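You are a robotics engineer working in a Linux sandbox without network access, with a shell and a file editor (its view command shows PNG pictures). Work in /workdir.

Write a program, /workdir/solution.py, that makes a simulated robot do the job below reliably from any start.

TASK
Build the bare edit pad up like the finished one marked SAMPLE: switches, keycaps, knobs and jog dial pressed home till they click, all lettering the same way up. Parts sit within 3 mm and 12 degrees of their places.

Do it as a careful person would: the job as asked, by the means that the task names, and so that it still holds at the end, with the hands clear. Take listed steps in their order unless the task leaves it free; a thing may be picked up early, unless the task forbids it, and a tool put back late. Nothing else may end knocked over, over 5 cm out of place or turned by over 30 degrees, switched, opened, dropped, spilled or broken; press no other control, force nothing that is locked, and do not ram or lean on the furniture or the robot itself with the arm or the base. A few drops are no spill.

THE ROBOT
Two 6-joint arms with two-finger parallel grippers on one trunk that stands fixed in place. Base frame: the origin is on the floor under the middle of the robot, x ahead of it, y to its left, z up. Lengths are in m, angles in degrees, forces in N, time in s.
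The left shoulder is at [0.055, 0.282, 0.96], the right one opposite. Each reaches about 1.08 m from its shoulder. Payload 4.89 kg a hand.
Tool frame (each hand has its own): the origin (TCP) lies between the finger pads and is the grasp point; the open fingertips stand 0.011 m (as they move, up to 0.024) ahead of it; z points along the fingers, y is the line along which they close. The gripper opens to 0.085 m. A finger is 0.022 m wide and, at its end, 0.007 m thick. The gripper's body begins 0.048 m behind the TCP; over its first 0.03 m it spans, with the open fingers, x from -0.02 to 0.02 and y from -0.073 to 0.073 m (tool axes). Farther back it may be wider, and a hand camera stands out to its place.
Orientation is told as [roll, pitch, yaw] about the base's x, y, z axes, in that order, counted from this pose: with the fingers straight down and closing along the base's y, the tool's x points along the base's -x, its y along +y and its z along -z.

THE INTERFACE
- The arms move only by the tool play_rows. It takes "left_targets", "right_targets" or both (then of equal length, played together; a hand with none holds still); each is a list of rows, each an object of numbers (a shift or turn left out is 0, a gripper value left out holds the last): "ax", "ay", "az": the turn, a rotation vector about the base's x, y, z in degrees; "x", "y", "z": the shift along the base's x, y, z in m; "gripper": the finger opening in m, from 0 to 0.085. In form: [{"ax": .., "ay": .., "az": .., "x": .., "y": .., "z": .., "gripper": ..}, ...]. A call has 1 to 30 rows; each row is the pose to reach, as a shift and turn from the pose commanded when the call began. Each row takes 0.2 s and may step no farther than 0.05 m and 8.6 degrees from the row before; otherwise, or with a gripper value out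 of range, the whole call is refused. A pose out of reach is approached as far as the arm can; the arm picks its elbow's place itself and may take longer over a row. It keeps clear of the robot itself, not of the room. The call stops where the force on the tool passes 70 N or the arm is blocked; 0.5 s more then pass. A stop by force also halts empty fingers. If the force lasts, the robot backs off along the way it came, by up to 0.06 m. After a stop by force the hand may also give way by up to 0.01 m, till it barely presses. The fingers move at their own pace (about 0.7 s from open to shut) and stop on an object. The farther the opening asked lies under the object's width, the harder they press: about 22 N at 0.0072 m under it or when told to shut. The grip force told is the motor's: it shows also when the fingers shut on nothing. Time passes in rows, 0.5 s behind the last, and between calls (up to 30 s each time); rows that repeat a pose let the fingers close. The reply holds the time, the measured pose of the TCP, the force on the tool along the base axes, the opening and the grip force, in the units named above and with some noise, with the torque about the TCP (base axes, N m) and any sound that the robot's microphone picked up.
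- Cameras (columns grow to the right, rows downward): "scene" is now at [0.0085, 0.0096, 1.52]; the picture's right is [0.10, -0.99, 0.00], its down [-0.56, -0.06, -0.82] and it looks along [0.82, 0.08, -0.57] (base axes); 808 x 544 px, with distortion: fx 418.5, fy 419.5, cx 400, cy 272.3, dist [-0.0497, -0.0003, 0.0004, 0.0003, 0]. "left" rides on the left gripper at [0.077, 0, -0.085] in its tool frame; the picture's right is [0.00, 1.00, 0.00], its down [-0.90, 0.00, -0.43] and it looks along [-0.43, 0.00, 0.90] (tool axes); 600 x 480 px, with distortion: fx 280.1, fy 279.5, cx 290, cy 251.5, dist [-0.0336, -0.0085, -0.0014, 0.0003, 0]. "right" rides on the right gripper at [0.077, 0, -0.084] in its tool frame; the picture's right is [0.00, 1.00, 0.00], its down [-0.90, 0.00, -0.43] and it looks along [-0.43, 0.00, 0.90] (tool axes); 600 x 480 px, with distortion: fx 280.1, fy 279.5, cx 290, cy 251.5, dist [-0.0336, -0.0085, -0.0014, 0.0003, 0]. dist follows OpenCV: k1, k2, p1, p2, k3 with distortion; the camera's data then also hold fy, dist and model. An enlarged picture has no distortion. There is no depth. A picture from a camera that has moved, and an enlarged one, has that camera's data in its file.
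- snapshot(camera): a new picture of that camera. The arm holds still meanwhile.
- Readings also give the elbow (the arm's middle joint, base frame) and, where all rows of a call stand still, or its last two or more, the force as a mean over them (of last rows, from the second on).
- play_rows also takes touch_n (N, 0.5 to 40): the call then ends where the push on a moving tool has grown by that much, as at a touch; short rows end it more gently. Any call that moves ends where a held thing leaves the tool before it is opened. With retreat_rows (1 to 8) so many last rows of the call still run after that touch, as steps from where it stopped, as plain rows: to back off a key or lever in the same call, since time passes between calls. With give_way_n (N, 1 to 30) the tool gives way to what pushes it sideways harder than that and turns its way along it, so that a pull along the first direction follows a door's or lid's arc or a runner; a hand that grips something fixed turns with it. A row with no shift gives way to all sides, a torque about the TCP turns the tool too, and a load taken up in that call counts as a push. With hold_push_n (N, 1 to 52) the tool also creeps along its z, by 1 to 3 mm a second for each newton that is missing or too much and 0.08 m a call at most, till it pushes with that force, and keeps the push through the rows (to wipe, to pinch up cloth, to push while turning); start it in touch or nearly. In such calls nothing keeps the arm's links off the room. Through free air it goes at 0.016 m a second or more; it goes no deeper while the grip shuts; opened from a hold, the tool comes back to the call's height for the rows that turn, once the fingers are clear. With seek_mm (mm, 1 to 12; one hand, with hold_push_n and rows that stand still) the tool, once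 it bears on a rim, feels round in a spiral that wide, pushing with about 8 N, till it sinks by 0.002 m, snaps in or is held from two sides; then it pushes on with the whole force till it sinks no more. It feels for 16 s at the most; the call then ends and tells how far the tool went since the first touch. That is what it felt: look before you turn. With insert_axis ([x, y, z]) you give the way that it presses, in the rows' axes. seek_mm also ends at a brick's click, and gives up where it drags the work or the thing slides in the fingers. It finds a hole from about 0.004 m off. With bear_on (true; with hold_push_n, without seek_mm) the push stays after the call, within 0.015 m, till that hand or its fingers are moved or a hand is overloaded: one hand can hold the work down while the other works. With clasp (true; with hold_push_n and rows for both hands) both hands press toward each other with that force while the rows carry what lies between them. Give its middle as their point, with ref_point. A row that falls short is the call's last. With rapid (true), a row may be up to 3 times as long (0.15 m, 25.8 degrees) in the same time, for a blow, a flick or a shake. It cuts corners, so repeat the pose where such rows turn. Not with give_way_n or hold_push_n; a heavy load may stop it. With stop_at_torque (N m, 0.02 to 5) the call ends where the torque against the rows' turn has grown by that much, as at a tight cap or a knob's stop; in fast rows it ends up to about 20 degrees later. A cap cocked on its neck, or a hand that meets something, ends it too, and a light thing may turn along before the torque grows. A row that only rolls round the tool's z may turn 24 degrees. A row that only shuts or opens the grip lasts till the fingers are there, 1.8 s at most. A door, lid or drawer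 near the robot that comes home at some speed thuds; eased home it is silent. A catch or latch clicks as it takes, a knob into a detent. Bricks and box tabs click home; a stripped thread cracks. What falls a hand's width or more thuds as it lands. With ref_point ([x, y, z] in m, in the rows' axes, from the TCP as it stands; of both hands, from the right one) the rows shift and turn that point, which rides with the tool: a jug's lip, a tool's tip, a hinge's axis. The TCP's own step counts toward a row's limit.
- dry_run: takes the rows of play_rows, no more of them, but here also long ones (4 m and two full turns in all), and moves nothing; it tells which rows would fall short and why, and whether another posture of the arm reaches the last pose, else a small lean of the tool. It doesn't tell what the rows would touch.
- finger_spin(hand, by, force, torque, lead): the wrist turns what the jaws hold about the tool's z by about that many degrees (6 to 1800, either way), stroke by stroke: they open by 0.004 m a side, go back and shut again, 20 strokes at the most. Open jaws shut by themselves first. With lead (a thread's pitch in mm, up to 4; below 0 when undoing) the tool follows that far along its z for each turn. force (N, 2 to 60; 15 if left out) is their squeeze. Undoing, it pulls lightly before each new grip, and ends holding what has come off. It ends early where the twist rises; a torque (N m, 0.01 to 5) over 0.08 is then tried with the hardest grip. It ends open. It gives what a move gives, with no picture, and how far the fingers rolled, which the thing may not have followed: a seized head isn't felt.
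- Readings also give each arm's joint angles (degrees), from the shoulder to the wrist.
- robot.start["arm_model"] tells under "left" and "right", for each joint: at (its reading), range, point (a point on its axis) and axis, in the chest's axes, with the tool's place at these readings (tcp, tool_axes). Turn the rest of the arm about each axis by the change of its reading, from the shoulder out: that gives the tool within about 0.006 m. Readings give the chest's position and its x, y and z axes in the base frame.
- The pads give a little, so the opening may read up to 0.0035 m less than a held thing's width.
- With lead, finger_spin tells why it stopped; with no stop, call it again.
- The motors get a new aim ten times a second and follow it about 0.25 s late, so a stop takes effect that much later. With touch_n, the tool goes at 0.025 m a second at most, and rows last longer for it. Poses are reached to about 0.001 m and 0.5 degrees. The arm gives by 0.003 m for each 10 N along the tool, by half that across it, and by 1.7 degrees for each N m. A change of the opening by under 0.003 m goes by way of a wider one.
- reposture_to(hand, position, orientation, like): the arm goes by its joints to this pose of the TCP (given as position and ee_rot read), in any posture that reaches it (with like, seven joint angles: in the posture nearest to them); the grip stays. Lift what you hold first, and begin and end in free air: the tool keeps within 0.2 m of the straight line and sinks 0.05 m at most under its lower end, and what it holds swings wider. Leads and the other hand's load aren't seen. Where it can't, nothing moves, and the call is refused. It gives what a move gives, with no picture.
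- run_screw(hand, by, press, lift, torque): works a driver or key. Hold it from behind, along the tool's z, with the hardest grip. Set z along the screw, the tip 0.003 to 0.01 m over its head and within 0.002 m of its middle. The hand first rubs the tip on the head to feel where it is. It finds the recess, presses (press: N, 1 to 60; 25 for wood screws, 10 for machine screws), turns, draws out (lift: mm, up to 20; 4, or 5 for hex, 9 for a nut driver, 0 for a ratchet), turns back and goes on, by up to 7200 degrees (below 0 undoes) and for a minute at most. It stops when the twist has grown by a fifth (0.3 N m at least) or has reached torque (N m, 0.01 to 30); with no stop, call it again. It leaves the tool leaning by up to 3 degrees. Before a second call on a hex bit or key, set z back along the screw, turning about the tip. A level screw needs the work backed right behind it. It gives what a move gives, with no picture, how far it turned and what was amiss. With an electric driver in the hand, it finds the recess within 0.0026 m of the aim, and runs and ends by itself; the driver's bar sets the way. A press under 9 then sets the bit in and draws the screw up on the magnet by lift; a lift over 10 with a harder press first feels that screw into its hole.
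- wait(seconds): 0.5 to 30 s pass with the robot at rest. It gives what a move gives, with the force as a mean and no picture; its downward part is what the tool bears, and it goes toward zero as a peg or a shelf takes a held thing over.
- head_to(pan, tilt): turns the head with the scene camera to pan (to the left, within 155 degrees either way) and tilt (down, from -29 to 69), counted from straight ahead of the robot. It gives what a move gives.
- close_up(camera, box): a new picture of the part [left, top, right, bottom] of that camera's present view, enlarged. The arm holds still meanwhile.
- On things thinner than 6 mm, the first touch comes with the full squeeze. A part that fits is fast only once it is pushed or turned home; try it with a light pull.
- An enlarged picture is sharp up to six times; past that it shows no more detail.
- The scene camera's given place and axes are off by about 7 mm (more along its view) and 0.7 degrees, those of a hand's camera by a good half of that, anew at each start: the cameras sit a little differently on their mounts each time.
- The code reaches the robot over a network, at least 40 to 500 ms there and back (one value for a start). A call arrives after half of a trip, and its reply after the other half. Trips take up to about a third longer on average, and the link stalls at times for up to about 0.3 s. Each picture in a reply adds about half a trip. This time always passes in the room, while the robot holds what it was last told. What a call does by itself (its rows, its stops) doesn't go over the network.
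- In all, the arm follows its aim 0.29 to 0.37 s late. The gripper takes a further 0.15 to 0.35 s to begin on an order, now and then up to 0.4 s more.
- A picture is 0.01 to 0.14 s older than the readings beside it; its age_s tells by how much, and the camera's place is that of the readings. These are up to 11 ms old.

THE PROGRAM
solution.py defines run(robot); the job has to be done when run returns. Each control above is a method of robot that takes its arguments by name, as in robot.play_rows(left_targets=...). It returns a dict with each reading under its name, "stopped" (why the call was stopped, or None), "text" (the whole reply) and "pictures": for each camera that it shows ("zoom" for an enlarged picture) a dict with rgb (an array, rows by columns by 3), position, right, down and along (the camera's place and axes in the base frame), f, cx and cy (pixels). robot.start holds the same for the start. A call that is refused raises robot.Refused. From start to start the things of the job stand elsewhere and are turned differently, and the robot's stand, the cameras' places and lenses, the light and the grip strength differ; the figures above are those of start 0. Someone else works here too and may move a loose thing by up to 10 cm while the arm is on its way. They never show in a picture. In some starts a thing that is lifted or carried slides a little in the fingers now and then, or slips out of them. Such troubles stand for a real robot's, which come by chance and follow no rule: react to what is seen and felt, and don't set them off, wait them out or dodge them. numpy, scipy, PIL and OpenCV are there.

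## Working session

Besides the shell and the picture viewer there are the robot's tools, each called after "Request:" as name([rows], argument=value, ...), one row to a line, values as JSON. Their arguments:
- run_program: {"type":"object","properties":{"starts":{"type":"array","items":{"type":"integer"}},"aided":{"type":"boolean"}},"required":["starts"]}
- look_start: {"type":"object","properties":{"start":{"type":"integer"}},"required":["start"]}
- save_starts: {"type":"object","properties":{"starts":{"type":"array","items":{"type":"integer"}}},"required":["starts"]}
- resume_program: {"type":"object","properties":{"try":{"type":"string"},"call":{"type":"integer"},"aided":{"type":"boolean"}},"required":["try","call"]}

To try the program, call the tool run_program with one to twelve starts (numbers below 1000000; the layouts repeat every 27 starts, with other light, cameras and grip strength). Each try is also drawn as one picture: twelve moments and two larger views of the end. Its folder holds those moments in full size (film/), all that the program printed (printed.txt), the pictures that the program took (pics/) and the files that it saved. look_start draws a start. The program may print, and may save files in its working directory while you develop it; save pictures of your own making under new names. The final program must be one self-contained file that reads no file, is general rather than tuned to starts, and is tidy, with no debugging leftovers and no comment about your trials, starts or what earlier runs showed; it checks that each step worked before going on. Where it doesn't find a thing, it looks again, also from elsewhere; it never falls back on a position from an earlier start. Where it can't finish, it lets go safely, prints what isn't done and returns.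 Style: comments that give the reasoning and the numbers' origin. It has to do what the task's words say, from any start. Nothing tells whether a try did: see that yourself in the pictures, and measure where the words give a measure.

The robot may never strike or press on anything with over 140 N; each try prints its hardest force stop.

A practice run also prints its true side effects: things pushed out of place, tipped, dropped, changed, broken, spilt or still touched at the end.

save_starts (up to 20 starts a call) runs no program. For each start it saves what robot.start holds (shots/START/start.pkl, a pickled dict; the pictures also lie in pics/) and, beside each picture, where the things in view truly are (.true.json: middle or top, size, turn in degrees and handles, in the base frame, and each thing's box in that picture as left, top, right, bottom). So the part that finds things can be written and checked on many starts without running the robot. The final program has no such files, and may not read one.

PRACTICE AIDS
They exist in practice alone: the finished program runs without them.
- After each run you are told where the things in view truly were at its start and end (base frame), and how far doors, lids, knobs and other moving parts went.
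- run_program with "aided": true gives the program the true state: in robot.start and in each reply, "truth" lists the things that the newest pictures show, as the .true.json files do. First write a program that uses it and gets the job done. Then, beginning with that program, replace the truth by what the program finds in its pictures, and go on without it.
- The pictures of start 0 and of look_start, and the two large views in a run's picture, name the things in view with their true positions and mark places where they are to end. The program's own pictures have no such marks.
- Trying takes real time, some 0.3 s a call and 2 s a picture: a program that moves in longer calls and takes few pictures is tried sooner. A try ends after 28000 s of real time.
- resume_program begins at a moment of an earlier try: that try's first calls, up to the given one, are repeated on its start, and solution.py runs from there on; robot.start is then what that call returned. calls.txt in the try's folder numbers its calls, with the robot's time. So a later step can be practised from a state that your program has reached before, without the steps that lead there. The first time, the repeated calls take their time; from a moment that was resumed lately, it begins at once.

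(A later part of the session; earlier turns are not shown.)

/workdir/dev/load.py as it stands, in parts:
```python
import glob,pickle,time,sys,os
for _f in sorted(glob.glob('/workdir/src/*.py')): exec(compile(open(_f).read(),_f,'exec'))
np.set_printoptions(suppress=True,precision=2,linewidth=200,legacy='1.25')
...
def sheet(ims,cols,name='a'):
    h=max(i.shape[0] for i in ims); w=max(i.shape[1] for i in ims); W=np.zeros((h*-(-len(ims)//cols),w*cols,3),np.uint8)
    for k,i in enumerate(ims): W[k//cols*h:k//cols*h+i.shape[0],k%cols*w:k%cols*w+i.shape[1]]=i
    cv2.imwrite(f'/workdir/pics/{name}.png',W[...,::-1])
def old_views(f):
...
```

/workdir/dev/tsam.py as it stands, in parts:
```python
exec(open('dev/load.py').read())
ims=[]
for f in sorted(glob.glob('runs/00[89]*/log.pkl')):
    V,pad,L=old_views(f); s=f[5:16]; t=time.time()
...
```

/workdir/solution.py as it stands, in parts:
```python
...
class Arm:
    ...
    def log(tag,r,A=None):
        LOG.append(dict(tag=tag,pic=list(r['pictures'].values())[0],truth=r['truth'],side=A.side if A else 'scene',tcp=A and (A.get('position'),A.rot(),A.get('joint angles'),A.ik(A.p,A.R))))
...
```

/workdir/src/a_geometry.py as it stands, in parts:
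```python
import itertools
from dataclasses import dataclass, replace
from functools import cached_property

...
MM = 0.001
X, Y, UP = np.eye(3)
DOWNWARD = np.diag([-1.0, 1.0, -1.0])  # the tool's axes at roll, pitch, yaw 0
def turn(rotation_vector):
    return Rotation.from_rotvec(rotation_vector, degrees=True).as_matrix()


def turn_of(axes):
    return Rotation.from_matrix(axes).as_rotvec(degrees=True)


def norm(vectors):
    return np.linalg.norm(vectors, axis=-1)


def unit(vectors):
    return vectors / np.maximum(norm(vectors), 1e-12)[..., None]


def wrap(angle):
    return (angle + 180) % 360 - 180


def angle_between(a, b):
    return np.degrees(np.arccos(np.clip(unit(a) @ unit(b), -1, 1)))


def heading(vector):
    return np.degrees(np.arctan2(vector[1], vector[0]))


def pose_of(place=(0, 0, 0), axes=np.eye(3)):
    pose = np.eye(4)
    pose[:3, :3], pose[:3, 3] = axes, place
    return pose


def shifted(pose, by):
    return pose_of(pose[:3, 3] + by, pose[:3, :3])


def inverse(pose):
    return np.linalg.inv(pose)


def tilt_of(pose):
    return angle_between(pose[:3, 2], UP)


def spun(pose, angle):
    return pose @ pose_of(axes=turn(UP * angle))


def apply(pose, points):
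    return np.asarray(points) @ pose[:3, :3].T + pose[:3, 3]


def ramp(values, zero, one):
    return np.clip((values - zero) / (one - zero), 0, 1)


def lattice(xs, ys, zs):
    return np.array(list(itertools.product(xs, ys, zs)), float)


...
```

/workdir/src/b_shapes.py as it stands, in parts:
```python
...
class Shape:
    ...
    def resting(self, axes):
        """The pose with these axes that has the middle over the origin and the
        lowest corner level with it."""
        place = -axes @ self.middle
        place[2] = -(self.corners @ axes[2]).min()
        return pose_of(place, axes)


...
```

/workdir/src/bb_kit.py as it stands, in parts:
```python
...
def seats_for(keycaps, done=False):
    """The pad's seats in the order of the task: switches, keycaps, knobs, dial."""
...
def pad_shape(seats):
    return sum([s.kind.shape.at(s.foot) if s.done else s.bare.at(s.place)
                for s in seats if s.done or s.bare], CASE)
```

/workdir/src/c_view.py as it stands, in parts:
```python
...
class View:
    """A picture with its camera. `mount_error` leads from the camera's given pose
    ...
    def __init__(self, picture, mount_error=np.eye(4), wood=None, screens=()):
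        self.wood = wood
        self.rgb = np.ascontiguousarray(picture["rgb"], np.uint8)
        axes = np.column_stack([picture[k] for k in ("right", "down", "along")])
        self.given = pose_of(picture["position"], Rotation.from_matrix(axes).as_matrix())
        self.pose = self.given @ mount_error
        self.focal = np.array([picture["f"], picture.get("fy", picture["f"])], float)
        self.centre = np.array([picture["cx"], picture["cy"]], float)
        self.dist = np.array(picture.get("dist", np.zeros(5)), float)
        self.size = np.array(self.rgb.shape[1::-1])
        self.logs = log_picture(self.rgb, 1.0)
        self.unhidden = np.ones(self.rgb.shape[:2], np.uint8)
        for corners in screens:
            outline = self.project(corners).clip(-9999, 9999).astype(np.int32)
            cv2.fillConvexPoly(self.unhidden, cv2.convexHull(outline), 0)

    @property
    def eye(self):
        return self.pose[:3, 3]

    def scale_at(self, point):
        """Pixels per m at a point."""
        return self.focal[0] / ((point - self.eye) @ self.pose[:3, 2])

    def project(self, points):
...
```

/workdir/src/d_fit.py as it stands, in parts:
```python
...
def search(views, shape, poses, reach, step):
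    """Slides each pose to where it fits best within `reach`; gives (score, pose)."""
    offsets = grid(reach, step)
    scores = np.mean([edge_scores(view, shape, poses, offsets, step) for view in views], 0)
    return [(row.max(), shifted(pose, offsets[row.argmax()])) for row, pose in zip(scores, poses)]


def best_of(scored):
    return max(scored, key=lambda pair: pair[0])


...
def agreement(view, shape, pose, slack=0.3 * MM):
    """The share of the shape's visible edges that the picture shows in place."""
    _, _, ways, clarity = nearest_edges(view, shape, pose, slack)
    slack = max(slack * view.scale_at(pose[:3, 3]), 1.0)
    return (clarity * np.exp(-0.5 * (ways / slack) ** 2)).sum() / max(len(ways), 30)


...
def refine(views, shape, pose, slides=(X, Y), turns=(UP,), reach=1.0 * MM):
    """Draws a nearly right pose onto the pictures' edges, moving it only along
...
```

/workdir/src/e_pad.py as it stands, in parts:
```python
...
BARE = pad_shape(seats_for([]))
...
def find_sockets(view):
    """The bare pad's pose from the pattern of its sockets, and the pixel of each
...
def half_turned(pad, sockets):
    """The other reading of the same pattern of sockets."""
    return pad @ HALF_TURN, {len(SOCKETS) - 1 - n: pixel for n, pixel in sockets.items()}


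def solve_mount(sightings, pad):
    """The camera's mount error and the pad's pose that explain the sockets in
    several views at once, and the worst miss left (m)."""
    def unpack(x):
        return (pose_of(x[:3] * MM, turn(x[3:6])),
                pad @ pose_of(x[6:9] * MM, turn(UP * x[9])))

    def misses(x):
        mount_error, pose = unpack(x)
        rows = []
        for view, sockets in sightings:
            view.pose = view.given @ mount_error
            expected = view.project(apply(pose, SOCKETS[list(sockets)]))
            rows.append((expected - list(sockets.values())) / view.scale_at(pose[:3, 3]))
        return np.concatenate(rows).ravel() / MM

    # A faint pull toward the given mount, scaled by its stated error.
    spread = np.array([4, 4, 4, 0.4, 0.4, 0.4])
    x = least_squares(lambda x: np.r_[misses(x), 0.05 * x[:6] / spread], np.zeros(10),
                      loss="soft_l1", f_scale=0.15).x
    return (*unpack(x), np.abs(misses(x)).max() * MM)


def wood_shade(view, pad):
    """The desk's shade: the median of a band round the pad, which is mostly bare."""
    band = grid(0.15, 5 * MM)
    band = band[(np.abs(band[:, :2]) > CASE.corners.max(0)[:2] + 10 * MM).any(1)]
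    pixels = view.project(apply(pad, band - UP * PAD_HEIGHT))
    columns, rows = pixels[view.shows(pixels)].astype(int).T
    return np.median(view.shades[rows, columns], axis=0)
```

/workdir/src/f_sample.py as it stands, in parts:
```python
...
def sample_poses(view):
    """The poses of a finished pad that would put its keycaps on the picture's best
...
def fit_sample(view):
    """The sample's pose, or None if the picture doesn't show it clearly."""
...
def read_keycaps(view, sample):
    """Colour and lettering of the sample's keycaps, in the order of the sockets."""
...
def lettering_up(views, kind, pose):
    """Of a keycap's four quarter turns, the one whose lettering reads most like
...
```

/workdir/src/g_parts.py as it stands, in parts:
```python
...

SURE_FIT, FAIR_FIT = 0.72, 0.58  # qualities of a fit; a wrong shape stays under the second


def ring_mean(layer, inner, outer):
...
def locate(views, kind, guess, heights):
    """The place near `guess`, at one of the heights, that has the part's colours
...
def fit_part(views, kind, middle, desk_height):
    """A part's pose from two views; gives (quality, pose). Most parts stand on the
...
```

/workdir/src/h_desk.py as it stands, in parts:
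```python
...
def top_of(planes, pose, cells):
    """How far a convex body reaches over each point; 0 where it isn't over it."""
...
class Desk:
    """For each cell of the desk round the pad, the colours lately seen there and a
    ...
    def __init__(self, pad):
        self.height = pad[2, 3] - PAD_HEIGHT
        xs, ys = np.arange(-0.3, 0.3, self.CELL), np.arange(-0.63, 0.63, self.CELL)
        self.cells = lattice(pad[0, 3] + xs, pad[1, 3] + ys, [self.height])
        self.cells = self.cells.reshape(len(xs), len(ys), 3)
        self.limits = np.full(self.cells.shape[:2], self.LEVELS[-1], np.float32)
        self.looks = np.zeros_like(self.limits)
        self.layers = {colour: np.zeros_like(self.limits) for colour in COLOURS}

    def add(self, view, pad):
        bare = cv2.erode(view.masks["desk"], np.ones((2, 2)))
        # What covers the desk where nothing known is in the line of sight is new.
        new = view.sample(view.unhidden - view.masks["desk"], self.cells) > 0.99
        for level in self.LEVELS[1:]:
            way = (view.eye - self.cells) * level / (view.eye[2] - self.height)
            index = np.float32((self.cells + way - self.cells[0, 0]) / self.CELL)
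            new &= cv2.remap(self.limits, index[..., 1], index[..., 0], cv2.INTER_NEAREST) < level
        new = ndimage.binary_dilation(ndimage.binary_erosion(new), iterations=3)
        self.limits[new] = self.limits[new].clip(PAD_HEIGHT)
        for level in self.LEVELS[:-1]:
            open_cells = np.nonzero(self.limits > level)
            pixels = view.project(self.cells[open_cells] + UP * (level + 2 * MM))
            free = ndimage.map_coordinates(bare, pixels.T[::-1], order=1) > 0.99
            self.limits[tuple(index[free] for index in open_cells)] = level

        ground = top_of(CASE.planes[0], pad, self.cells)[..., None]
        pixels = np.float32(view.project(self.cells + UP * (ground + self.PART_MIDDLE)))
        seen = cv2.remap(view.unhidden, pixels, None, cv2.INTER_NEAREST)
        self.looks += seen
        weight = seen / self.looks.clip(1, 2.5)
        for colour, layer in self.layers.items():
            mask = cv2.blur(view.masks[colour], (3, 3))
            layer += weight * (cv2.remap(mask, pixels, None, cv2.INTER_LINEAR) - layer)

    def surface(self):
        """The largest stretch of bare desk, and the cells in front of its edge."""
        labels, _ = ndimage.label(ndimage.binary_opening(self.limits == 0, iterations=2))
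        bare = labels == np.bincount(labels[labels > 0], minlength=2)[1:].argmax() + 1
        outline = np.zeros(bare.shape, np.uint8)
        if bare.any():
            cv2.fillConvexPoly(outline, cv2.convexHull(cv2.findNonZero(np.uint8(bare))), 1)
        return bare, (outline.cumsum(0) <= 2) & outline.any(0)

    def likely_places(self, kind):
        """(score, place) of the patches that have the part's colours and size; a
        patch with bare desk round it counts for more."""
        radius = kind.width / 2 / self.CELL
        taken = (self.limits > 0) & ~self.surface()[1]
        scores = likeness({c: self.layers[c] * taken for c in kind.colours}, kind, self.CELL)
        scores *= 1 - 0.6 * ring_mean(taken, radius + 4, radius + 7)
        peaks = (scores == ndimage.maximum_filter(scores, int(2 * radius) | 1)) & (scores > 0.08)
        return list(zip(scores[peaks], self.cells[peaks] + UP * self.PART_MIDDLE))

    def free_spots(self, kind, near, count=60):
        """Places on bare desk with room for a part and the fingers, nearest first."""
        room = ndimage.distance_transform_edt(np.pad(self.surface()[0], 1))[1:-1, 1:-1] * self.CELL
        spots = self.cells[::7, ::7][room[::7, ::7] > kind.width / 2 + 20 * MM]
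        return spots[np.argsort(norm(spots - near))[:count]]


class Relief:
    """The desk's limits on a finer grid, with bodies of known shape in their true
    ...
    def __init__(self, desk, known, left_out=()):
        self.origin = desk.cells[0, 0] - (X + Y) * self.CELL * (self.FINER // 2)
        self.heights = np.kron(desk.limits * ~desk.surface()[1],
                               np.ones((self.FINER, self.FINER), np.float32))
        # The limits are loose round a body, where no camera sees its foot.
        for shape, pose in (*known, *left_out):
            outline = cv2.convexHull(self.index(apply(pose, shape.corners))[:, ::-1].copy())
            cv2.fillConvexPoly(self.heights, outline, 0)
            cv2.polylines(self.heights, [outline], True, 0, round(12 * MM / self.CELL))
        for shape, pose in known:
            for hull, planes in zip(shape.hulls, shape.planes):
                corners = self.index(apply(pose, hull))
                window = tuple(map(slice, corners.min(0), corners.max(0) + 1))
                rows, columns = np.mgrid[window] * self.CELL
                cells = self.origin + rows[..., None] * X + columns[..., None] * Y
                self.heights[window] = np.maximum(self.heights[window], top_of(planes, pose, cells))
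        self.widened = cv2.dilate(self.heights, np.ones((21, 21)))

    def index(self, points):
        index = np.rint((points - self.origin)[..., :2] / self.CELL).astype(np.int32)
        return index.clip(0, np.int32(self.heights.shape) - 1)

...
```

View /workdir/pics/a.png

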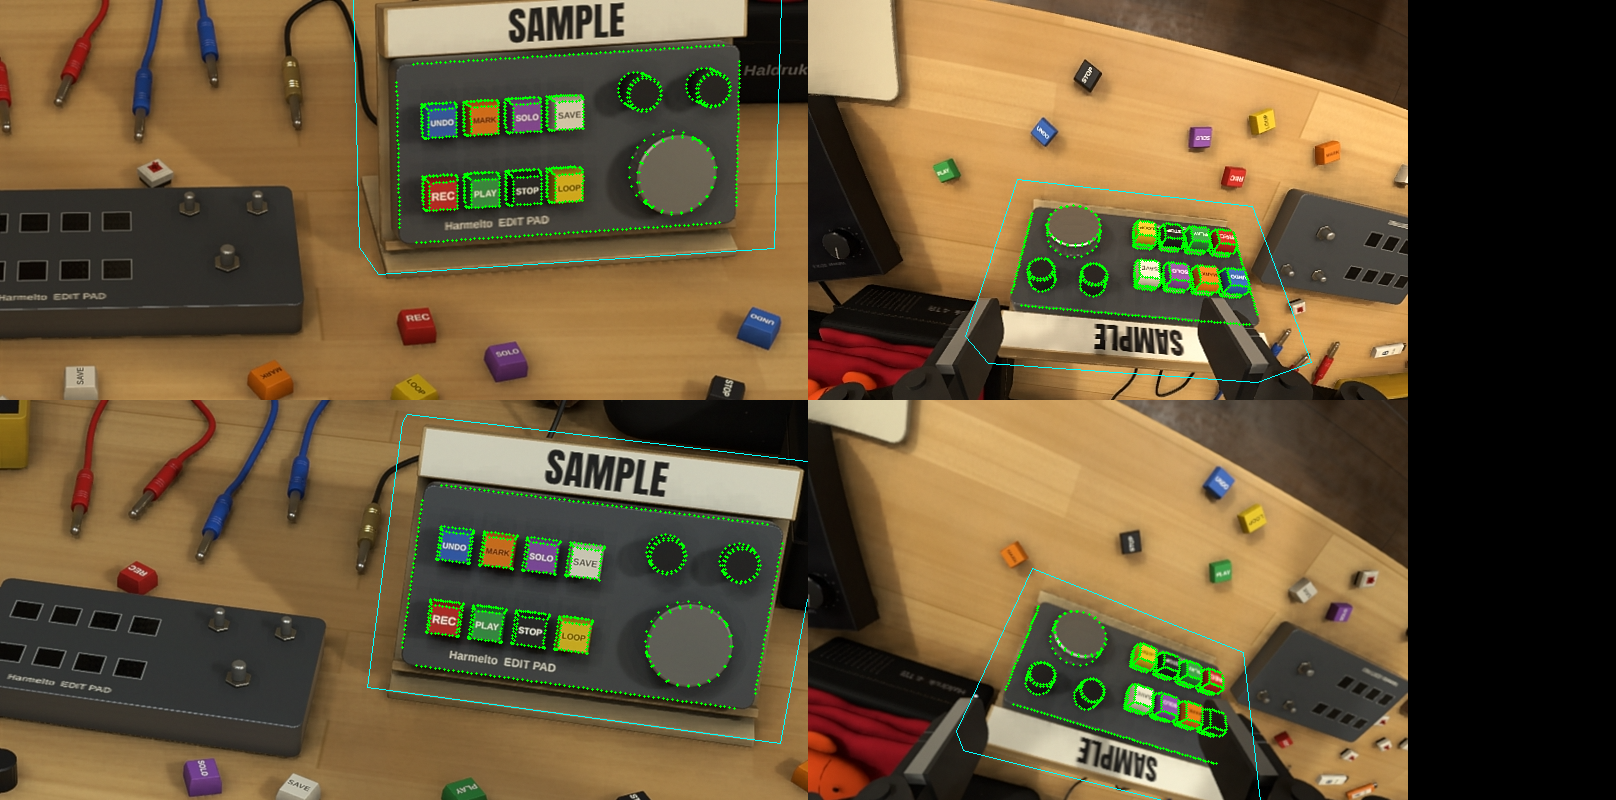

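```bash
cd /workdir && cat > dev/tdesk.py <<'EOF'
exec(open('dev/load.py').read())
ims=[]
def show(d,pad,sample,kinds):
    R=Relief(d,[(BARE,pad),(SAMPLE_ROOM,sample)])
    im=cv2.applyColorMap(np.uint8(np.sqrt(R.heights/.15).clip(0,1)*255),cv2.COLORMAP_TURBO)[...,::-1].copy()
    for p in d.free_spots(SWITCH,pad[:3,3]): cv2.circle(im,tuple(R.index(p)[::-1]),2,(255,255,255),-1)
    im=im[::-1,::-1].copy()
    for k,n in kinds:
        c=[x for x in sorted(d.likely_places(k),key=lambda x:-x[0]) if top_of(SAMPLE_ROOM.planes[0],sample,x[1])==0][:n]
        for s,p in c:
            u=(np.array(im.shape[:2])-R.index(p))[::-1]; cv2.putText(im,f'{k.name[:3]}{s*100:.0f}',tuple(map(int,u+[0,-8])),0,.6,(255,255,255),1,cv2.LINE_AA)
    return cv2.resize(im[60:520],None,fx=.72,fy=.72,interpolation=cv2.INTER_AREA)
for f in sorted(glob.glob('runs/00[89]*/log.pkl'))[int(sys.argv[1])::4]:
    V,pad,L=old_views(f); sample=fit_sample(V['scene'][2]); caps=read_keycaps(V['scene'][2],sample)
    kinds=[(SWITCH,8),(KNOB,2),(DIAL,1)]+[(c,1) for c in caps]
    d=Desk(pad); t=time.time()
    for v in V['scene']: d.add(v,pad)
    print(time.time()-t); ims.append(show(d,pad,sample,kinds)); t=time.time()
    for v in V['left']+V['right']: d.add(v,pad)
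    print(time.time()-t); ims.append(show(d,pad,sample,kinds))
sheet(ims,2)
EOF
python dev/tdesk.py 0
```

```text
0.6290009021759033
0.9249980449676514
0.5814619064331055
0.8291676044464111
0.581444263458252
0.856722354888916
```

View /workdir/pics/a.png

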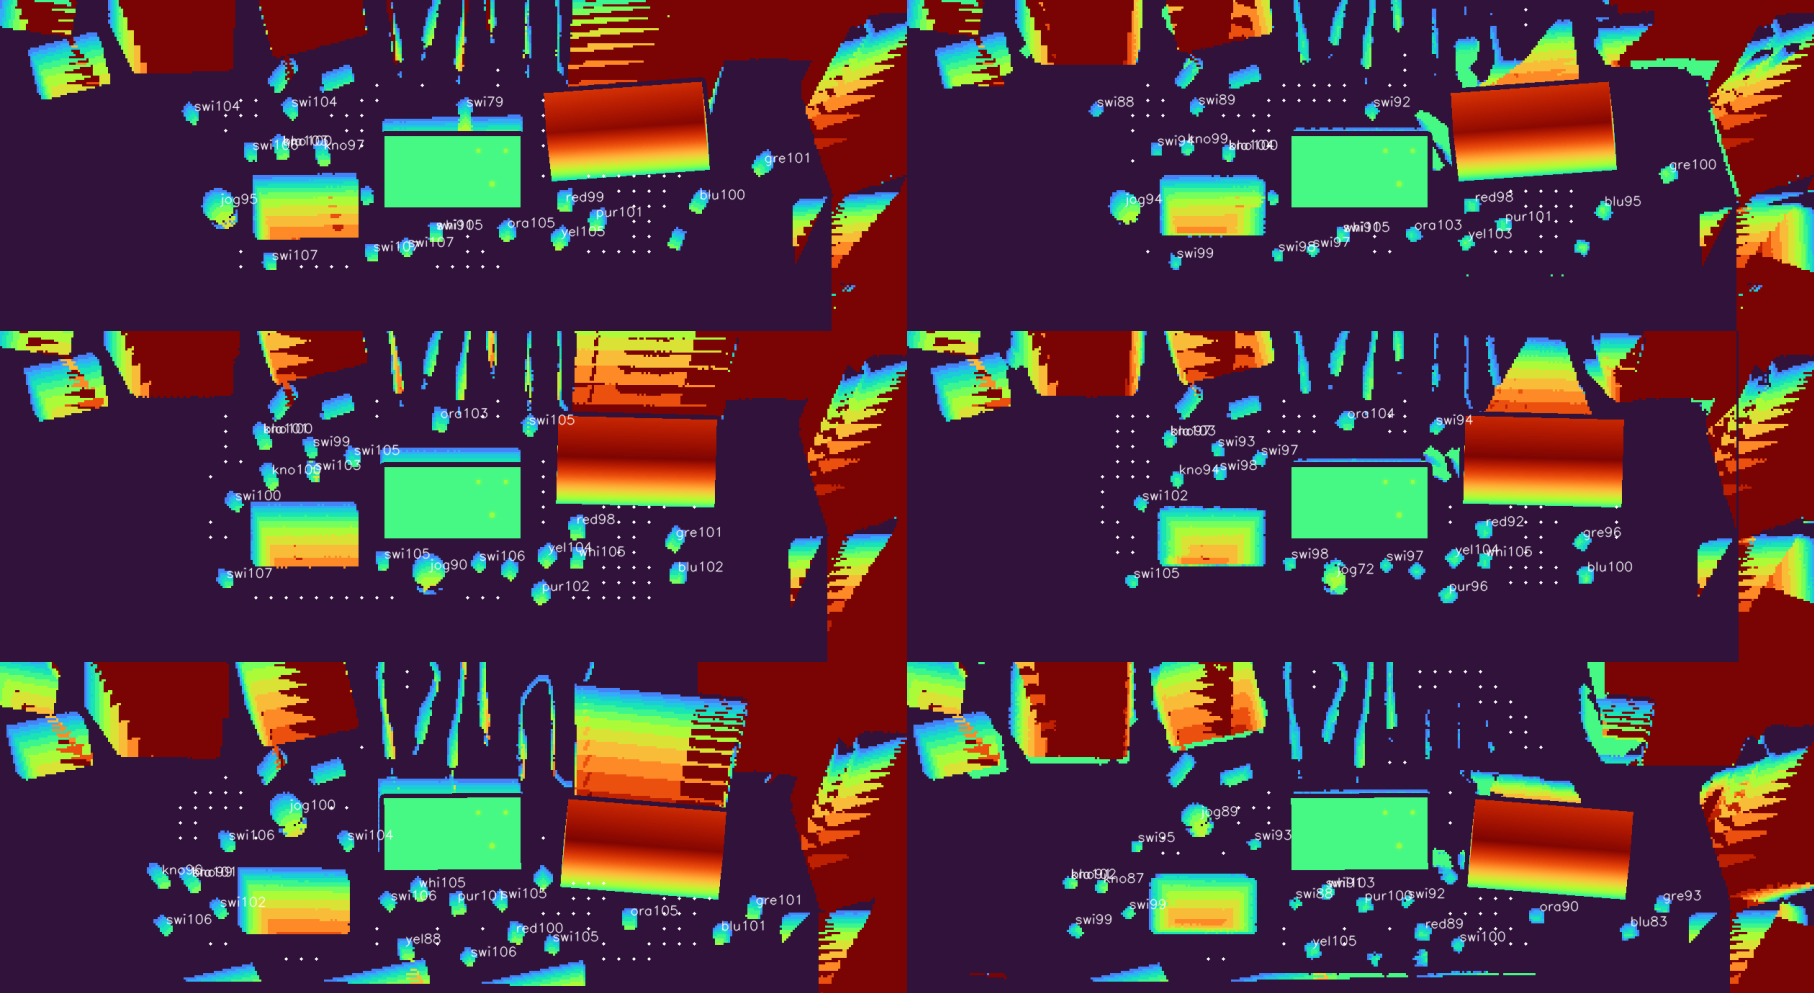

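```bash
cd /workdir && python - <<'EOF'
s=open('src/h_desk.py').read()
a=s.index("    def surface(self)"); b=s.index("    def likely_places")
s=s[:a]+'''    def find_edge(self):
        """The front of the largest stretch of bare desk. From the head the desk's
        front face looks like some 27 mm more of its top."""
        labels, _ = ndimage.label(ndimage.binary_opening(self.limits == 0, iterations=2))
        bare = np.uint8(labels == np.bincount(labels[labels > 0], minlength=1).argmax())
        cv2.fillConvexPoly(bare, cv2.convexHull(cv2.findNonZero(bare)), 1)
        self.inland = np.where(bare.any(0), bare.cumsum(0) * self.CELL - 27 * MM, 0)

'''+s[b:]
s=s.replace("taken = (self.limits > 0) & ~self.surface()[1]","taken = (self.limits > 0) & (self.inland > -15 * MM)")
s=s.replace("        room = ndimage.distance_transform_edt(np.pad(self.surface()[0], 1))[1:-1, 1:-1] * self.CELL\n",
"        bare = (self.limits == 0) & (self.inland > 20 * MM)\n        room = ndimage.distance_transform_edt(bare) * self.CELL\n")
s=s.replace("desk.limits * ~desk.surface()[1]","desk.limits * (desk.inland >= 0)")
s=s.replace("        self.looks = np.zeros_like(self.limits)\n","        self.inland = np.zeros_like(self.limits)  # the distance behind the desk's front edge\n        self.looks = np.zeros_like(self.limits)\n")
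open('src/h_desk.py','w').write(s)
s=open('src/e_pad.py').read()
a=s.index("def solve_mount"); b=s.index("def wood_shade")
s=s[:a]+'''def solve_mount(sightings, pad, pad_spread):
    """The camera's mount error and the pad's pose that explain the sockets in
    several views at once, and the worst miss left (m). `pad_spread` tells how well
    the pad's x, y, z (mm) and turn are known already."""
    def unpack(x):
        return (pose_of(x[:3] * MM, turn(x[3:6])),
                pad @ pose_of(x[6:9] * MM, turn(UP * x[9])))

    def misses(x):
        mount_error, pose = unpack(x)
        rows = []
        for view, sockets in sightings:
            view.pose = view.given @ mount_error
            expected = view.project(apply(pose, SOCKETS[list(sockets)]))
            rows.append((expected - list(sockets.values())) / view.scale_at(pose[:3, 3]))
        return np.concatenate(rows).ravel() / MM

    # A faint pull toward the given mount, scaled by its stated error.
    spread = np.r_[4, 4, 4, 0.4, 0.4, 0.4, pad_spread]
    x = least_squares(lambda x: np.r_[misses(x), 0.05 * x / spread], np.zeros(10),
                      loss="soft_l1", f_scale=0.15).x
    return (*unpack(x), np.abs(misses(x)).max() * MM)


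'''+s[b:]
open('src/e_pad.py','w').write(s)
EOF
cat > src/i_arm.py <<'EOF'
# ----------------------------------------------------------------------------
# The robot's cameras and arms
# ----------------------------------------------------------------------------

class Mishap(Exception):
    """A step didn't work out; the caller looks again and tries anew."""


class Camera:
    def __init__(self, robot, name):
        self.robot, self.name = robot, name
        self.mount_error = np.eye(4)
        self.wood = None
        self.frame = View(robot.start["pictures"][name])  # a whole picture, to aim close-ups

    def view_of(self, picture):
        return View(picture, self.mount_error, self.wood)

    def get_ready(self):
        self.frame.pose = self.frame.given @ self.mount_error

    def snapshot(self):
        self.get_ready()
        self.frame = self.view_of(self.robot.snapshot(camera=self.name)["pictures"][self.name])
        return self.frame

    def close_up(self, point, width):
        """An enlarged picture that is about `width` wide at the point."""
        self.get_ready()
        size = self.frame.size
        half = size * np.clip(width * self.frame.scale_at(point) / size[0], 1 / 6, 0.95) / 2
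        middle = np.clip(self.frame.project(point), half, size - half)
        box = np.r_[middle - half, middle + half].round(1).tolist()
        return self.view_of(self.robot.close_up(camera=self.name, box=box)["pictures"]["zoom"])


class HandCamera(Camera):
    def __init__(self, robot, arm):
        super().__init__(robot, arm.side)
        self.arm = arm
        self.mount = inverse(arm.tool) @ self.frame.given

    def view_of(self, picture):
        # A picture's own position carries an offset in the base frame that no mount
        # error can stand for, so the place is taken from the tool's reading.
        axes = np.column_stack([picture[k] for k in ("right", "down", "along")])
        place = self.arm.tool[:3, 3] - axes @ inverse(self.mount)[:3, 3]
        return View({**picture, "position": place}, self.mount_error, self.wood,
                    [apply(self.arm.tool, corners) for corners in hand_screens(self.arm.gap)])

    def get_ready(self):
        self.arm.come_to_rest()
        self.frame.pose = self.arm.tool @ self.mount @ self.mount_error


FINGER_HALF_WIDTH = 11 * MM


def fingertip(gap):
    """How far the fingertips stand ahead of the TCP; they swing forward as they shut."""
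    return np.interp(gap / MM, [16, 30, 45, 60, 85], [24, 23.4, 21.7, 19.1, 11]) * MM


def both_sides(points, gap):
    """Points given in mm from the middle of one finger's inner tip edge, for both
    fingers and in the tool's frame."""
    points = points * MM + [0, gap / 2, fingertip(gap)]
    return [points, points * [1, -1, 1]]


def hand_screens(gap):
    """The corners of the fingers, knuckles and palm, which hide things from the camera."""
    return (both_sides(lattice([-12, 12], [0, 15], [0.5, -45]), gap)
            + both_sides(np.vstack([lattice([-21, 21], [0, 36], [-40]),
                                    lattice([-21, 21], [0, 66], [-95])]), gap)
            + [lattice([-38, 38], [-45, 45], [-0.85 * 100, -62]) * MM])


def hand_points(gap):
    """Points on the fingers, and farther apart on knuckles, camera, body and wrist."""
    across = np.linspace(-11, 11, 5)
    fingers = np.vstack([lattice(across, [0, 7], [0]), lattice(across, [0, 13], [-7, -20, -35])])
    rims = [np.column_stack([radius * np.cos(np.arange(10) * np.pi / 5),
                             radius * np.sin(np.arange(10) * np.pi / 5), np.full(10, z)]) * MM
            for radius, z in ((38, -76), (38, -120), (45, -170), (60, -240))]
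    rest = [*both_sides(lattice([-18, 0, 18], [14, 32], [-45, -65]), gap), *rims,
            lattice([-18, 18], [-66, -48, 48, 66], [-68]) * MM,
            lattice([55, 75, 92], [-15, 15], [-72, -100]) * MM]
    return np.vstack(both_sides(fingers, gap)), np.vstack(rest)


class Arm:
    # From the arm model: the wrist's bend lies 0.242 m behind the TCP, 0.1 m from
    # the forearm's end and 0.134 m beside the arm's plane. Upper arm and forearm
    # stretch to 0.817 m and the wrist rolls by 175 degrees; both keep a reserve.
    HAND, LINK, BESIDE, STRETCH, ROLL = 0.242, 0.1, 0.134, 0.808, 168
    ROW_SHIFT, ROW_TURN, ROWS = 0.045, 8.0, 30

    def __init__(self, robot, side):
        self.robot, self.side = robot, side
        self.base = np.add(robot.start["chest position"],
                           robot.start["arm_model"][side]["point"][0])
        self.outward = np.sign(self.base[1])
        # Beside the trunk it is out of the head camera's view and the other arm's way.
        self.parking = pose_of(self.base + [0.36, 0.14 * self.outward, 0.06], DOWNWARD)
        self.note(robot.start)
        self.aim = self.tool
        self.at_rest = True

    def note(self, reply):
        rotation = Rotation.from_euler("xyz", reply[self.side + "_ee_rot"], degrees=True)
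        self.tool = pose_of(reply[self.side + "_position"], rotation.as_matrix() @ DOWNWARD)
        self.gap = reply[self.side + "_finger_gap"]
        return reply

    def come_to_rest(self):
        if not self.at_rest:
            self.note(self.robot.wait(seconds=0.5))
            self.at_rest = True

    def posture(self, poses):
        """How far the arm is stretched, and the wrist's roll, at poses of the tool."""
        ahead, across = poses[..., :3, 2], poses[..., :3, 0]
        wrist = poses[..., :3, 3] - self.HAND * ahead - self.base
        beside = -self.outward * self.BESIDE
        pan = (np.arctan2(wrist[..., 1], wrist[..., 0])
               - np.arcsin(np.clip(beside / norm(wrist[..., :2]), -1, 1)))[..., None]
        sideways = np.cos(pan) * Y - np.sin(pan) * X
        link = unit(np.cross(ahead, sideways))
        roll = np.arctan2((np.cross(link, across) * ahead).sum(-1), -(link * across).sum(-1))
        return norm(wrist - self.LINK * link - beside * sideways), np.degrees(roll)

    def effort(self, poses):
        """A cost for each pose: endless out of reach, and rising near the limits."""
        stretch, roll = self.posture(poses)
        cost = ramp(stretch, self.STRETCH - 0.02, self.STRETCH) + ramp(abs(roll), 150, self.ROLL)
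        return np.where((stretch < self.STRETCH) & (abs(roll) < self.ROLL), 0.5 * cost, np.inf)

    def way_between(self, start, goal):
        """Poses one row apart. The hand goes round the way that its wrist allows."""
        ends = []
        for pose in (start, goal):
            ahead = pose[:3, 2]
            lean = unit(np.cross(-UP, ahead)) * angle_between(-UP, ahead)
            yaw = heading(-turn(-lean) @ pose[:3, 0])
            roll = self.posture(pose)[1]
            ends.append(np.r_[pose[:3, 3], lean, roll + wrap(yaw - roll)])
        span = ends[1] - ends[0]
        turning = norm(span[3:6]) + abs(span[6])
        rows = int(max(norm(span[:3]) / self.ROW_SHIFT, turning / self.ROW_TURN)) + 1
        return [pose_of(e[:3], turn(e[3:6]) @ turn(UP * e[6]) @ DOWNWARD)
                for e in np.linspace(*ends, rows + 1)[1:]]

    def drawn_in(self, pose):
        """The pose, moved toward the shoulder as far as it takes to reach it."""
        inward = unit((self.base - pose[:3, 3]) * [1, 1, 0])
        for _ in range(40):
            if self.posture(pose)[0] <= self.STRETCH:
                break
            pose = shifted(pose, 5 * MM * inward)
        return pose

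    def play(self, poses, gap=None, **options):
        """Plays poses as rows; gives the last reply. It ends where a call is stopped."""
        for first in range(0, len(poses), self.ROWS):
            batch = poses[first:first + self.ROWS]
            rows = [dict(zip(("x", "y", "z", "ax", "ay", "az"),
                             np.r_[pose[:3, 3] - self.aim[:3, 3],
                                   turn_of(pose[:3, :3] @ self.aim[:3, :3].T)].tolist()),
                         **({} if gap is None else {"gripper": float(gap)}))
                    for pose in batch]
            reply = self.note(self.robot.play_rows(**{self.side + "_targets": rows}, **options))
            self.at_rest = False
            if reply["stopped"] or norm(self.tool[:3, 3] - batch[-1][:3, 3]) > 15 * MM:
                self.aim = self.tool
                break
            self.aim = batch[-1]
        return reply

    def move(self, goal, gap=None, **options):
        return self.play(self.way_between(self.aim, goal), gap, **options)

    def settle(self, goal):
        """Friction leaves the arm a few mm short of its aim; this makes up for it."""
        for _ in range(4):
            if norm((goal - self.tool)[:3, 3] * [1, 1, 0.7]) < 0.35 * MM:
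                break
            self.aim = self.tool
            self.move(goal)
        self.aim = goal

    def set_gap(self, gap):
        return self.play([self.aim] * 2, gap)


EOF
sed -i 's/\[-0.85 \* 100, -62\]/[-85, -62]/' src/i_arm.py
cat > src/j_plan.py <<'EOF'
# ----------------------------------------------------------------------------
# Choosing grasps, and places to look from. Costs have no unit; as a yardstick,
# setting a part down to grasp it anew costs DETOUR.
# ----------------------------------------------------------------------------

DETOUR = 3.0
HOVER = 35 * MM       # from here the camera sees past the fingers what lies under them
OPENING = 7 * MM      # the fingers open by this much more than the part is wide
TIP_CLEARANCE = 1.5 * MM


def clash(relief, poses, gap, margin=0.0):
    """A cost for how far the hand would reach into things at each pose. It is soft,
    because the relief is only a limit to what may be there."""
    fingers, rest = (points @ np.swapaxes(poses[..., :3, :3], -1, -2) + poses[..., None, :3, 3]
                     for points in hand_points(gap))
    bulk = ramp(relief.depths(rest, widened=True) + margin, -8 * MM, 25 * MM)
    return (100 * ramp(relief.depths(fingers) + margin, 0, 5 * MM).mean(-1)
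            + 6 * bulk.max(-1) + 40 * bulk.mean(-1))


def working_cost(arm, relief, poses, kind):
    """The cost of coming straight down to each pose to grip or let go of a part."""
    cost = arm.effort(poses) + arm.effort(pose_of(UP * (HOVER + kind.stroke)) @ poses)
    possible = np.isfinite(cost)
    cost[possible] += clash(relief, poses[possible], kind.width + OPENING)
    return cost


def finger_hold(kind, lean, tilts, clearance, play):
    """The tool's pose in the part's frame when it leans about the line along which
    it closes, and a cost for a poor hold. The fingers cover as much of the flank as
    they can, yet clear the ground with the part lying at each of the `tilts`. They
    may sit off the middle by `play`."""
    axes = turn(Y * lean) @ DOWNWARD
    across, _, ahead = axes.T
    half, foot, top = kind.flank
    flank = lattice(np.linspace(-half, half, 13), [0], np.linspace(foot, top, 9)) * MM
    holds = []
    for shift in np.linspace(-play, play, 9):
        tip = flank.mean(0) + shift * across
        spares = [(tip @ up - FINGER_HALF_WIDTH * abs(across @ up)
                   - (kind.shape.corners @ up).min() - clearance) / -(ahead @ up)
                  for up in (turn(Y * tilt)[2] for tilt in tilts)]
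        tip = tip + min(*spares, 12 * MM) * ahead
        inside = np.minimum((tip - flank) @ ahead, FINGER_HALF_WIDTH - abs((flank - tip) @ across))
        holds.append((ramp(inside, 0, 1 * MM).mean() - 5 * abs(shift), tip))
    cover, tip = best_of(holds)
    return pose_of(tip - fingertip(kind.width) * ahead, axes), 20 * max(0.55 - cover, 0)


@dataclass
class Grasp:
    arm: Arm
    hold: np.ndarray             # the tool's pose in the part's frame
    spots: np.ndarray = None     # poses on the desk for the part; None if it goes to its seat
    outlook: np.ndarray = None   # the cost still to come from each of them


def seat_poses(pad, seat):
    return np.array([pad @ pose_of(seat.foot, turn(UP * angle))
                     for angle in range(0, 360, seat.kind.symmetry)])


def best_target(arm, relief, kind, hold, targets, outlook, start):
    """The cheapest of several poses for a held part; gives (cost, pose). Rolling
    the wrist from the tool's pose `start` only breaks ties."""
    poses = targets @ hold
    rolling = abs(arm.posture(poses)[1] - arm.posture(start)[1])
    costs = working_cost(arm, relief, poses, kind) + outlook + rolling / 500
    return costs.min(), targets[costs.argmin()]


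def seating_grasps(arms, relief, pad, seat):
    """(cost, grasp) for each way to hold a part that can press it home."""
    kind, targets, found = seat.kind, seat_poses(pad, seat), []
    # A switch sinks into the pad, and the fingers must stay above that.
    clearance = max(TIP_CLEARANCE, 0.8 * MM - kind.home)
    for lean in range(-36, 37, 3):
        hold, weakness = finger_hold(kind, lean, [0], clearance, 2 * MM)
        holds = np.array([pose_of(axes=turn(UP * angle)) @ hold
                          for angle in range(0, 360, kind.grip_step)])
        for arm in arms:
            costs = working_cost(arm, relief, targets[0] @ holds, kind)
            if kind.symmetry == kind.grip_step:
                costs[:] = costs.min()
            found += [(cost + weakness + (lean / kind.easy_lean) ** 2, Grasp(arm, each))
                      for cost, each in zip(costs, holds) if np.isfinite(cost)]
    return sorted(found, key=lambda pair: pair[0])


def shifting_grasps(arms, relief, kind, pose, spots, seating):
    """(cost, grasp) for each way to set a part down where it can be grasped better.
    A tipped part is turned about the line between the fingers: upright, nearly so
    (it then settles on its foot), or from upside down onto its side."""
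    upright = np.array([pose_of(spot, turn(UP * yaw))
                        for spot in spots for yaw in range(0, 360, 30)])
    outlook = np.min([cost + working_cost(grasp.arm, relief, upright @ grasp.hold, kind)
                      for cost, grasp in seating[:24]], axis=0)
    outlook += 2 * norm(upright[:, :3, 3] - pose[:3, 3])
    found = []
    for angle in range(0, 360, max(kind.grip_step, 30)):
        frame = pose_of(axes=turn(UP * angle))
        up = (pose @ frame)[2, :3]
        tilt = np.degrees(np.arctan2(-up[0], up[2]))
        askew = (up[1] / 0.15) ** 2  # the fingers should close along a level line
        endings = ([(0, 0)] + [(20, 2)] * int(abs(tilt) > 45) + [(90, 8)] * int(abs(tilt) > 115))
        for (left, penalty), slant in itertools.product(endings, range(-60, 61, 5)):
            left, lean = np.copysign(left, tilt), slant - tilt
            if abs(lean + left) > 60 or abs(up[1]) > 0.5:
                continue
            hold, weakness = finger_hold(kind, lean, [tilt, left], TIP_CLEARANCE, 8 * MM)
            lying = kind.shape.resting(turn(frame[:3, 1] * left))
            cost = DETOUR + penalty + weakness + askew + (slant ** 2 + (lean + left) ** 2) / 40 ** 2
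            found += [(cost, Grasp(arm, frame @ hold, upright @ lying, outlook)) for arm in arms]
    return found


def cheapest_grasp(options, relief, kind, pose, seated):
    """Adds to each option the cost of gripping the part where it lies and of the
    way on; gives the best (cost, grasp)."""
    best = np.inf, None
    for cost, grasp in sorted(options, key=lambda pair: pair[0]):
        if cost >= best[0]:
            break
        arm, start = grasp.arm, pose @ grasp.hold
        cost += working_cost(arm, relief, start[None], kind)[0]
        cost += norm((start - arm.aim)[:3, 3]) + abs(arm.posture(start)[1]) / 1000
        if cost < best[0] and grasp.spots is not None:
            cost += best_target(arm, relief, kind, grasp.hold, grasp.spots, grasp.outlook, start)[0]
        if cost < best[0]:
            best = cost, grasp
    return best


def viewpoint(arm, relief, point, distance, other_eyes=(), wish=None):
    """A pose from which the hand's camera sees a point well above the fingers, from
    another side than `other_eyes`; gives (cost, pose). `wish` is a yaw and lean to
    keep near; without it the view is as steep, and the turn as small, as may be."""
    outward = unit((point - arm.base) * [1, 1, 0])
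    camera = arm.camera.mount[:3, 3]
    sight = unit(np.array([-0.28, 0, 1]))  # in the tool's frame; the fingers begin at -0.55
    yaws, leans, swings, farther = lattice(range(-150, 151, 25), range(-10, 51, 10),
                                           (-15, 0, 15), (1, 1.2, 1.45, 1.8)).T
    axes = (turn(np.outer(leans, np.cross(outward, UP)) + np.outer(swings, outward))
            @ turn(np.outer(yaws + heading(outward), UP)) @ DOWNWARD)
    rays = axes @ sight
    poses = np.tile(np.eye(4), (len(axes), 1, 1))
    poses[:, :3, :3] = axes
    poses[:, :3, 3] = point - rays * (distance * farther)[:, None] - axes @ camera
    costs = arm.effort(poses) + clash(relief, poses, 0.06, margin=20 * MM) + 3 * (farther - 1)
    on_ray = point - rays[:, None] * np.arange(0.04, 0.16, 0.01)[:, None]
    costs += 3 * (relief.depths(on_ray) > 0).any(1)
    if wish:
        costs += ((yaws - wish[0]) / 40) ** 2 + ((leans - wish[1]) / 20) ** 2 + (swings / 20) ** 2
    else:
        rolling = abs(arm.posture(poses)[1] - arm.posture(arm.aim)[1])
        costs += 6 * (1 + rays[:, 2]) + rolling / 150 + (leans ** 2 + swings ** 2) / 50 ** 2
    for eye in other_eyes:
        costs += 4 * ramp(norm(rays - unit(point - eye)), 0.45, 0.1)
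    return costs.min(), poses[costs.argmin()]


EOF
cat > src/k_job.py <<'EOF'
# ----------------------------------------------------------------------------
# Knowing where things are
# ----------------------------------------------------------------------------

class Bench:
    """The arms, and what is known of the desk, the pad and the sample."""
    LOOK = 0.19  # from the camera to what it examines: the fingers then clear the pad

    def __init__(self, robot):
        self.robot = robot
        self.head = Camera(robot, "scene")
        self.arms = [Arm(robot, side) for side in ("left", "right")]
        for arm in self.arms:
            arm.camera = HandCamera(robot, arm)
        self.arm = None  # the one that is out over the desk
        self.pad = self.sample = self.desk = None
        self.seats = seats_for([])

    def get_bearings(self):
        for arm in self.arms:
            arm.move(arm.parking)
        head_sighting = self.find_pad_and_sample()
        self.survey()
        pad_spread = np.full(4, 100.0)
        for arm in sorted(self.arms, key=lambda arm: norm(self.socket_middle() - arm.base)):
            seen_from_head = self.socket_middle()
            self.calibrate(arm, pad_spread)
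            if pad_spread[2] > 1 and norm((self.socket_middle() - seen_from_head)[:2]) < 35 * MM:
                self.head.mount_error = solve_mount([head_sighting], self.pad, [0.01] * 4)[0]
            # The farther arm can't vary its lean enough to tell the height by itself.
            pad_spread[2] = 0.01
        self.survey()

    def socket_middle(self):
        return apply(self.pad, SOCKETS.mean(0))

    def head_close_ups(self):
        """Close-ups of the room that the arms reach, from the middle outward."""
        below_shoulders = self.arms[0].base[2] - 0.17
        for pan in (0, 35, -35):
            self.robot.head_to(pan=pan, tilt=41)
            self.head.snapshot()
            for x, y in itertools.product((0.85, 0.6, 1.1), (0.12, -0.12, 0.36, -0.36)):
                yield self.head.close_up(turn(UP * pan) @ [x, y, below_shoulders], 0.44)

    def find_pad_and_sample(self):
        """Gives the head's view of the sockets, to calibrate it later."""
        for view in self.head_close_ups():
            found = find_sockets(view)
            if found:
                view = self.head.close_up(apply(found[0], SOCKETS.mean(0)), 0.34)
                found = find_sockets(view)
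            if found:
                _, (self.pad, sockets) = best_of(
                    (search([view], BARE, [reading[0]], 2 * MM, 2 * MM)[0][0], reading)
                    for reading in (found, half_turned(*found)))
                self.head.wood = wood_shade(view, self.pad)
                self.read_sample()
                return view, sockets
        raise Mishap("the bare pad is nowhere to be seen")

    def read_sample(self):
        for view in self.head_close_ups():
            for rough in sample_poses(view)[:1]:
                sample = fit_sample(self.head.close_up(apply(rough, SOCKETS.mean(0)), 0.34))
                if sample is None:
                    continue
                view = self.head.close_up(sample[:3, 3], 0.25)
                self.sample = refine([view], FINISHED, sample, (X, Y, UP), (X, Y, UP))
                keycaps = read_keycaps(view, self.sample)
                if len({kind.name for kind in keycaps}) == len(keycaps):
                    self.seats = seats_for(keycaps)
                    return
        raise Mishap("the sample can't be read")

    def calibrate(self, arm, pad_spread):
        """Finds how the hand's camera sits on its mount, which is off by more than
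        the parts allow, from views of the sockets with the hand turned four ways."""
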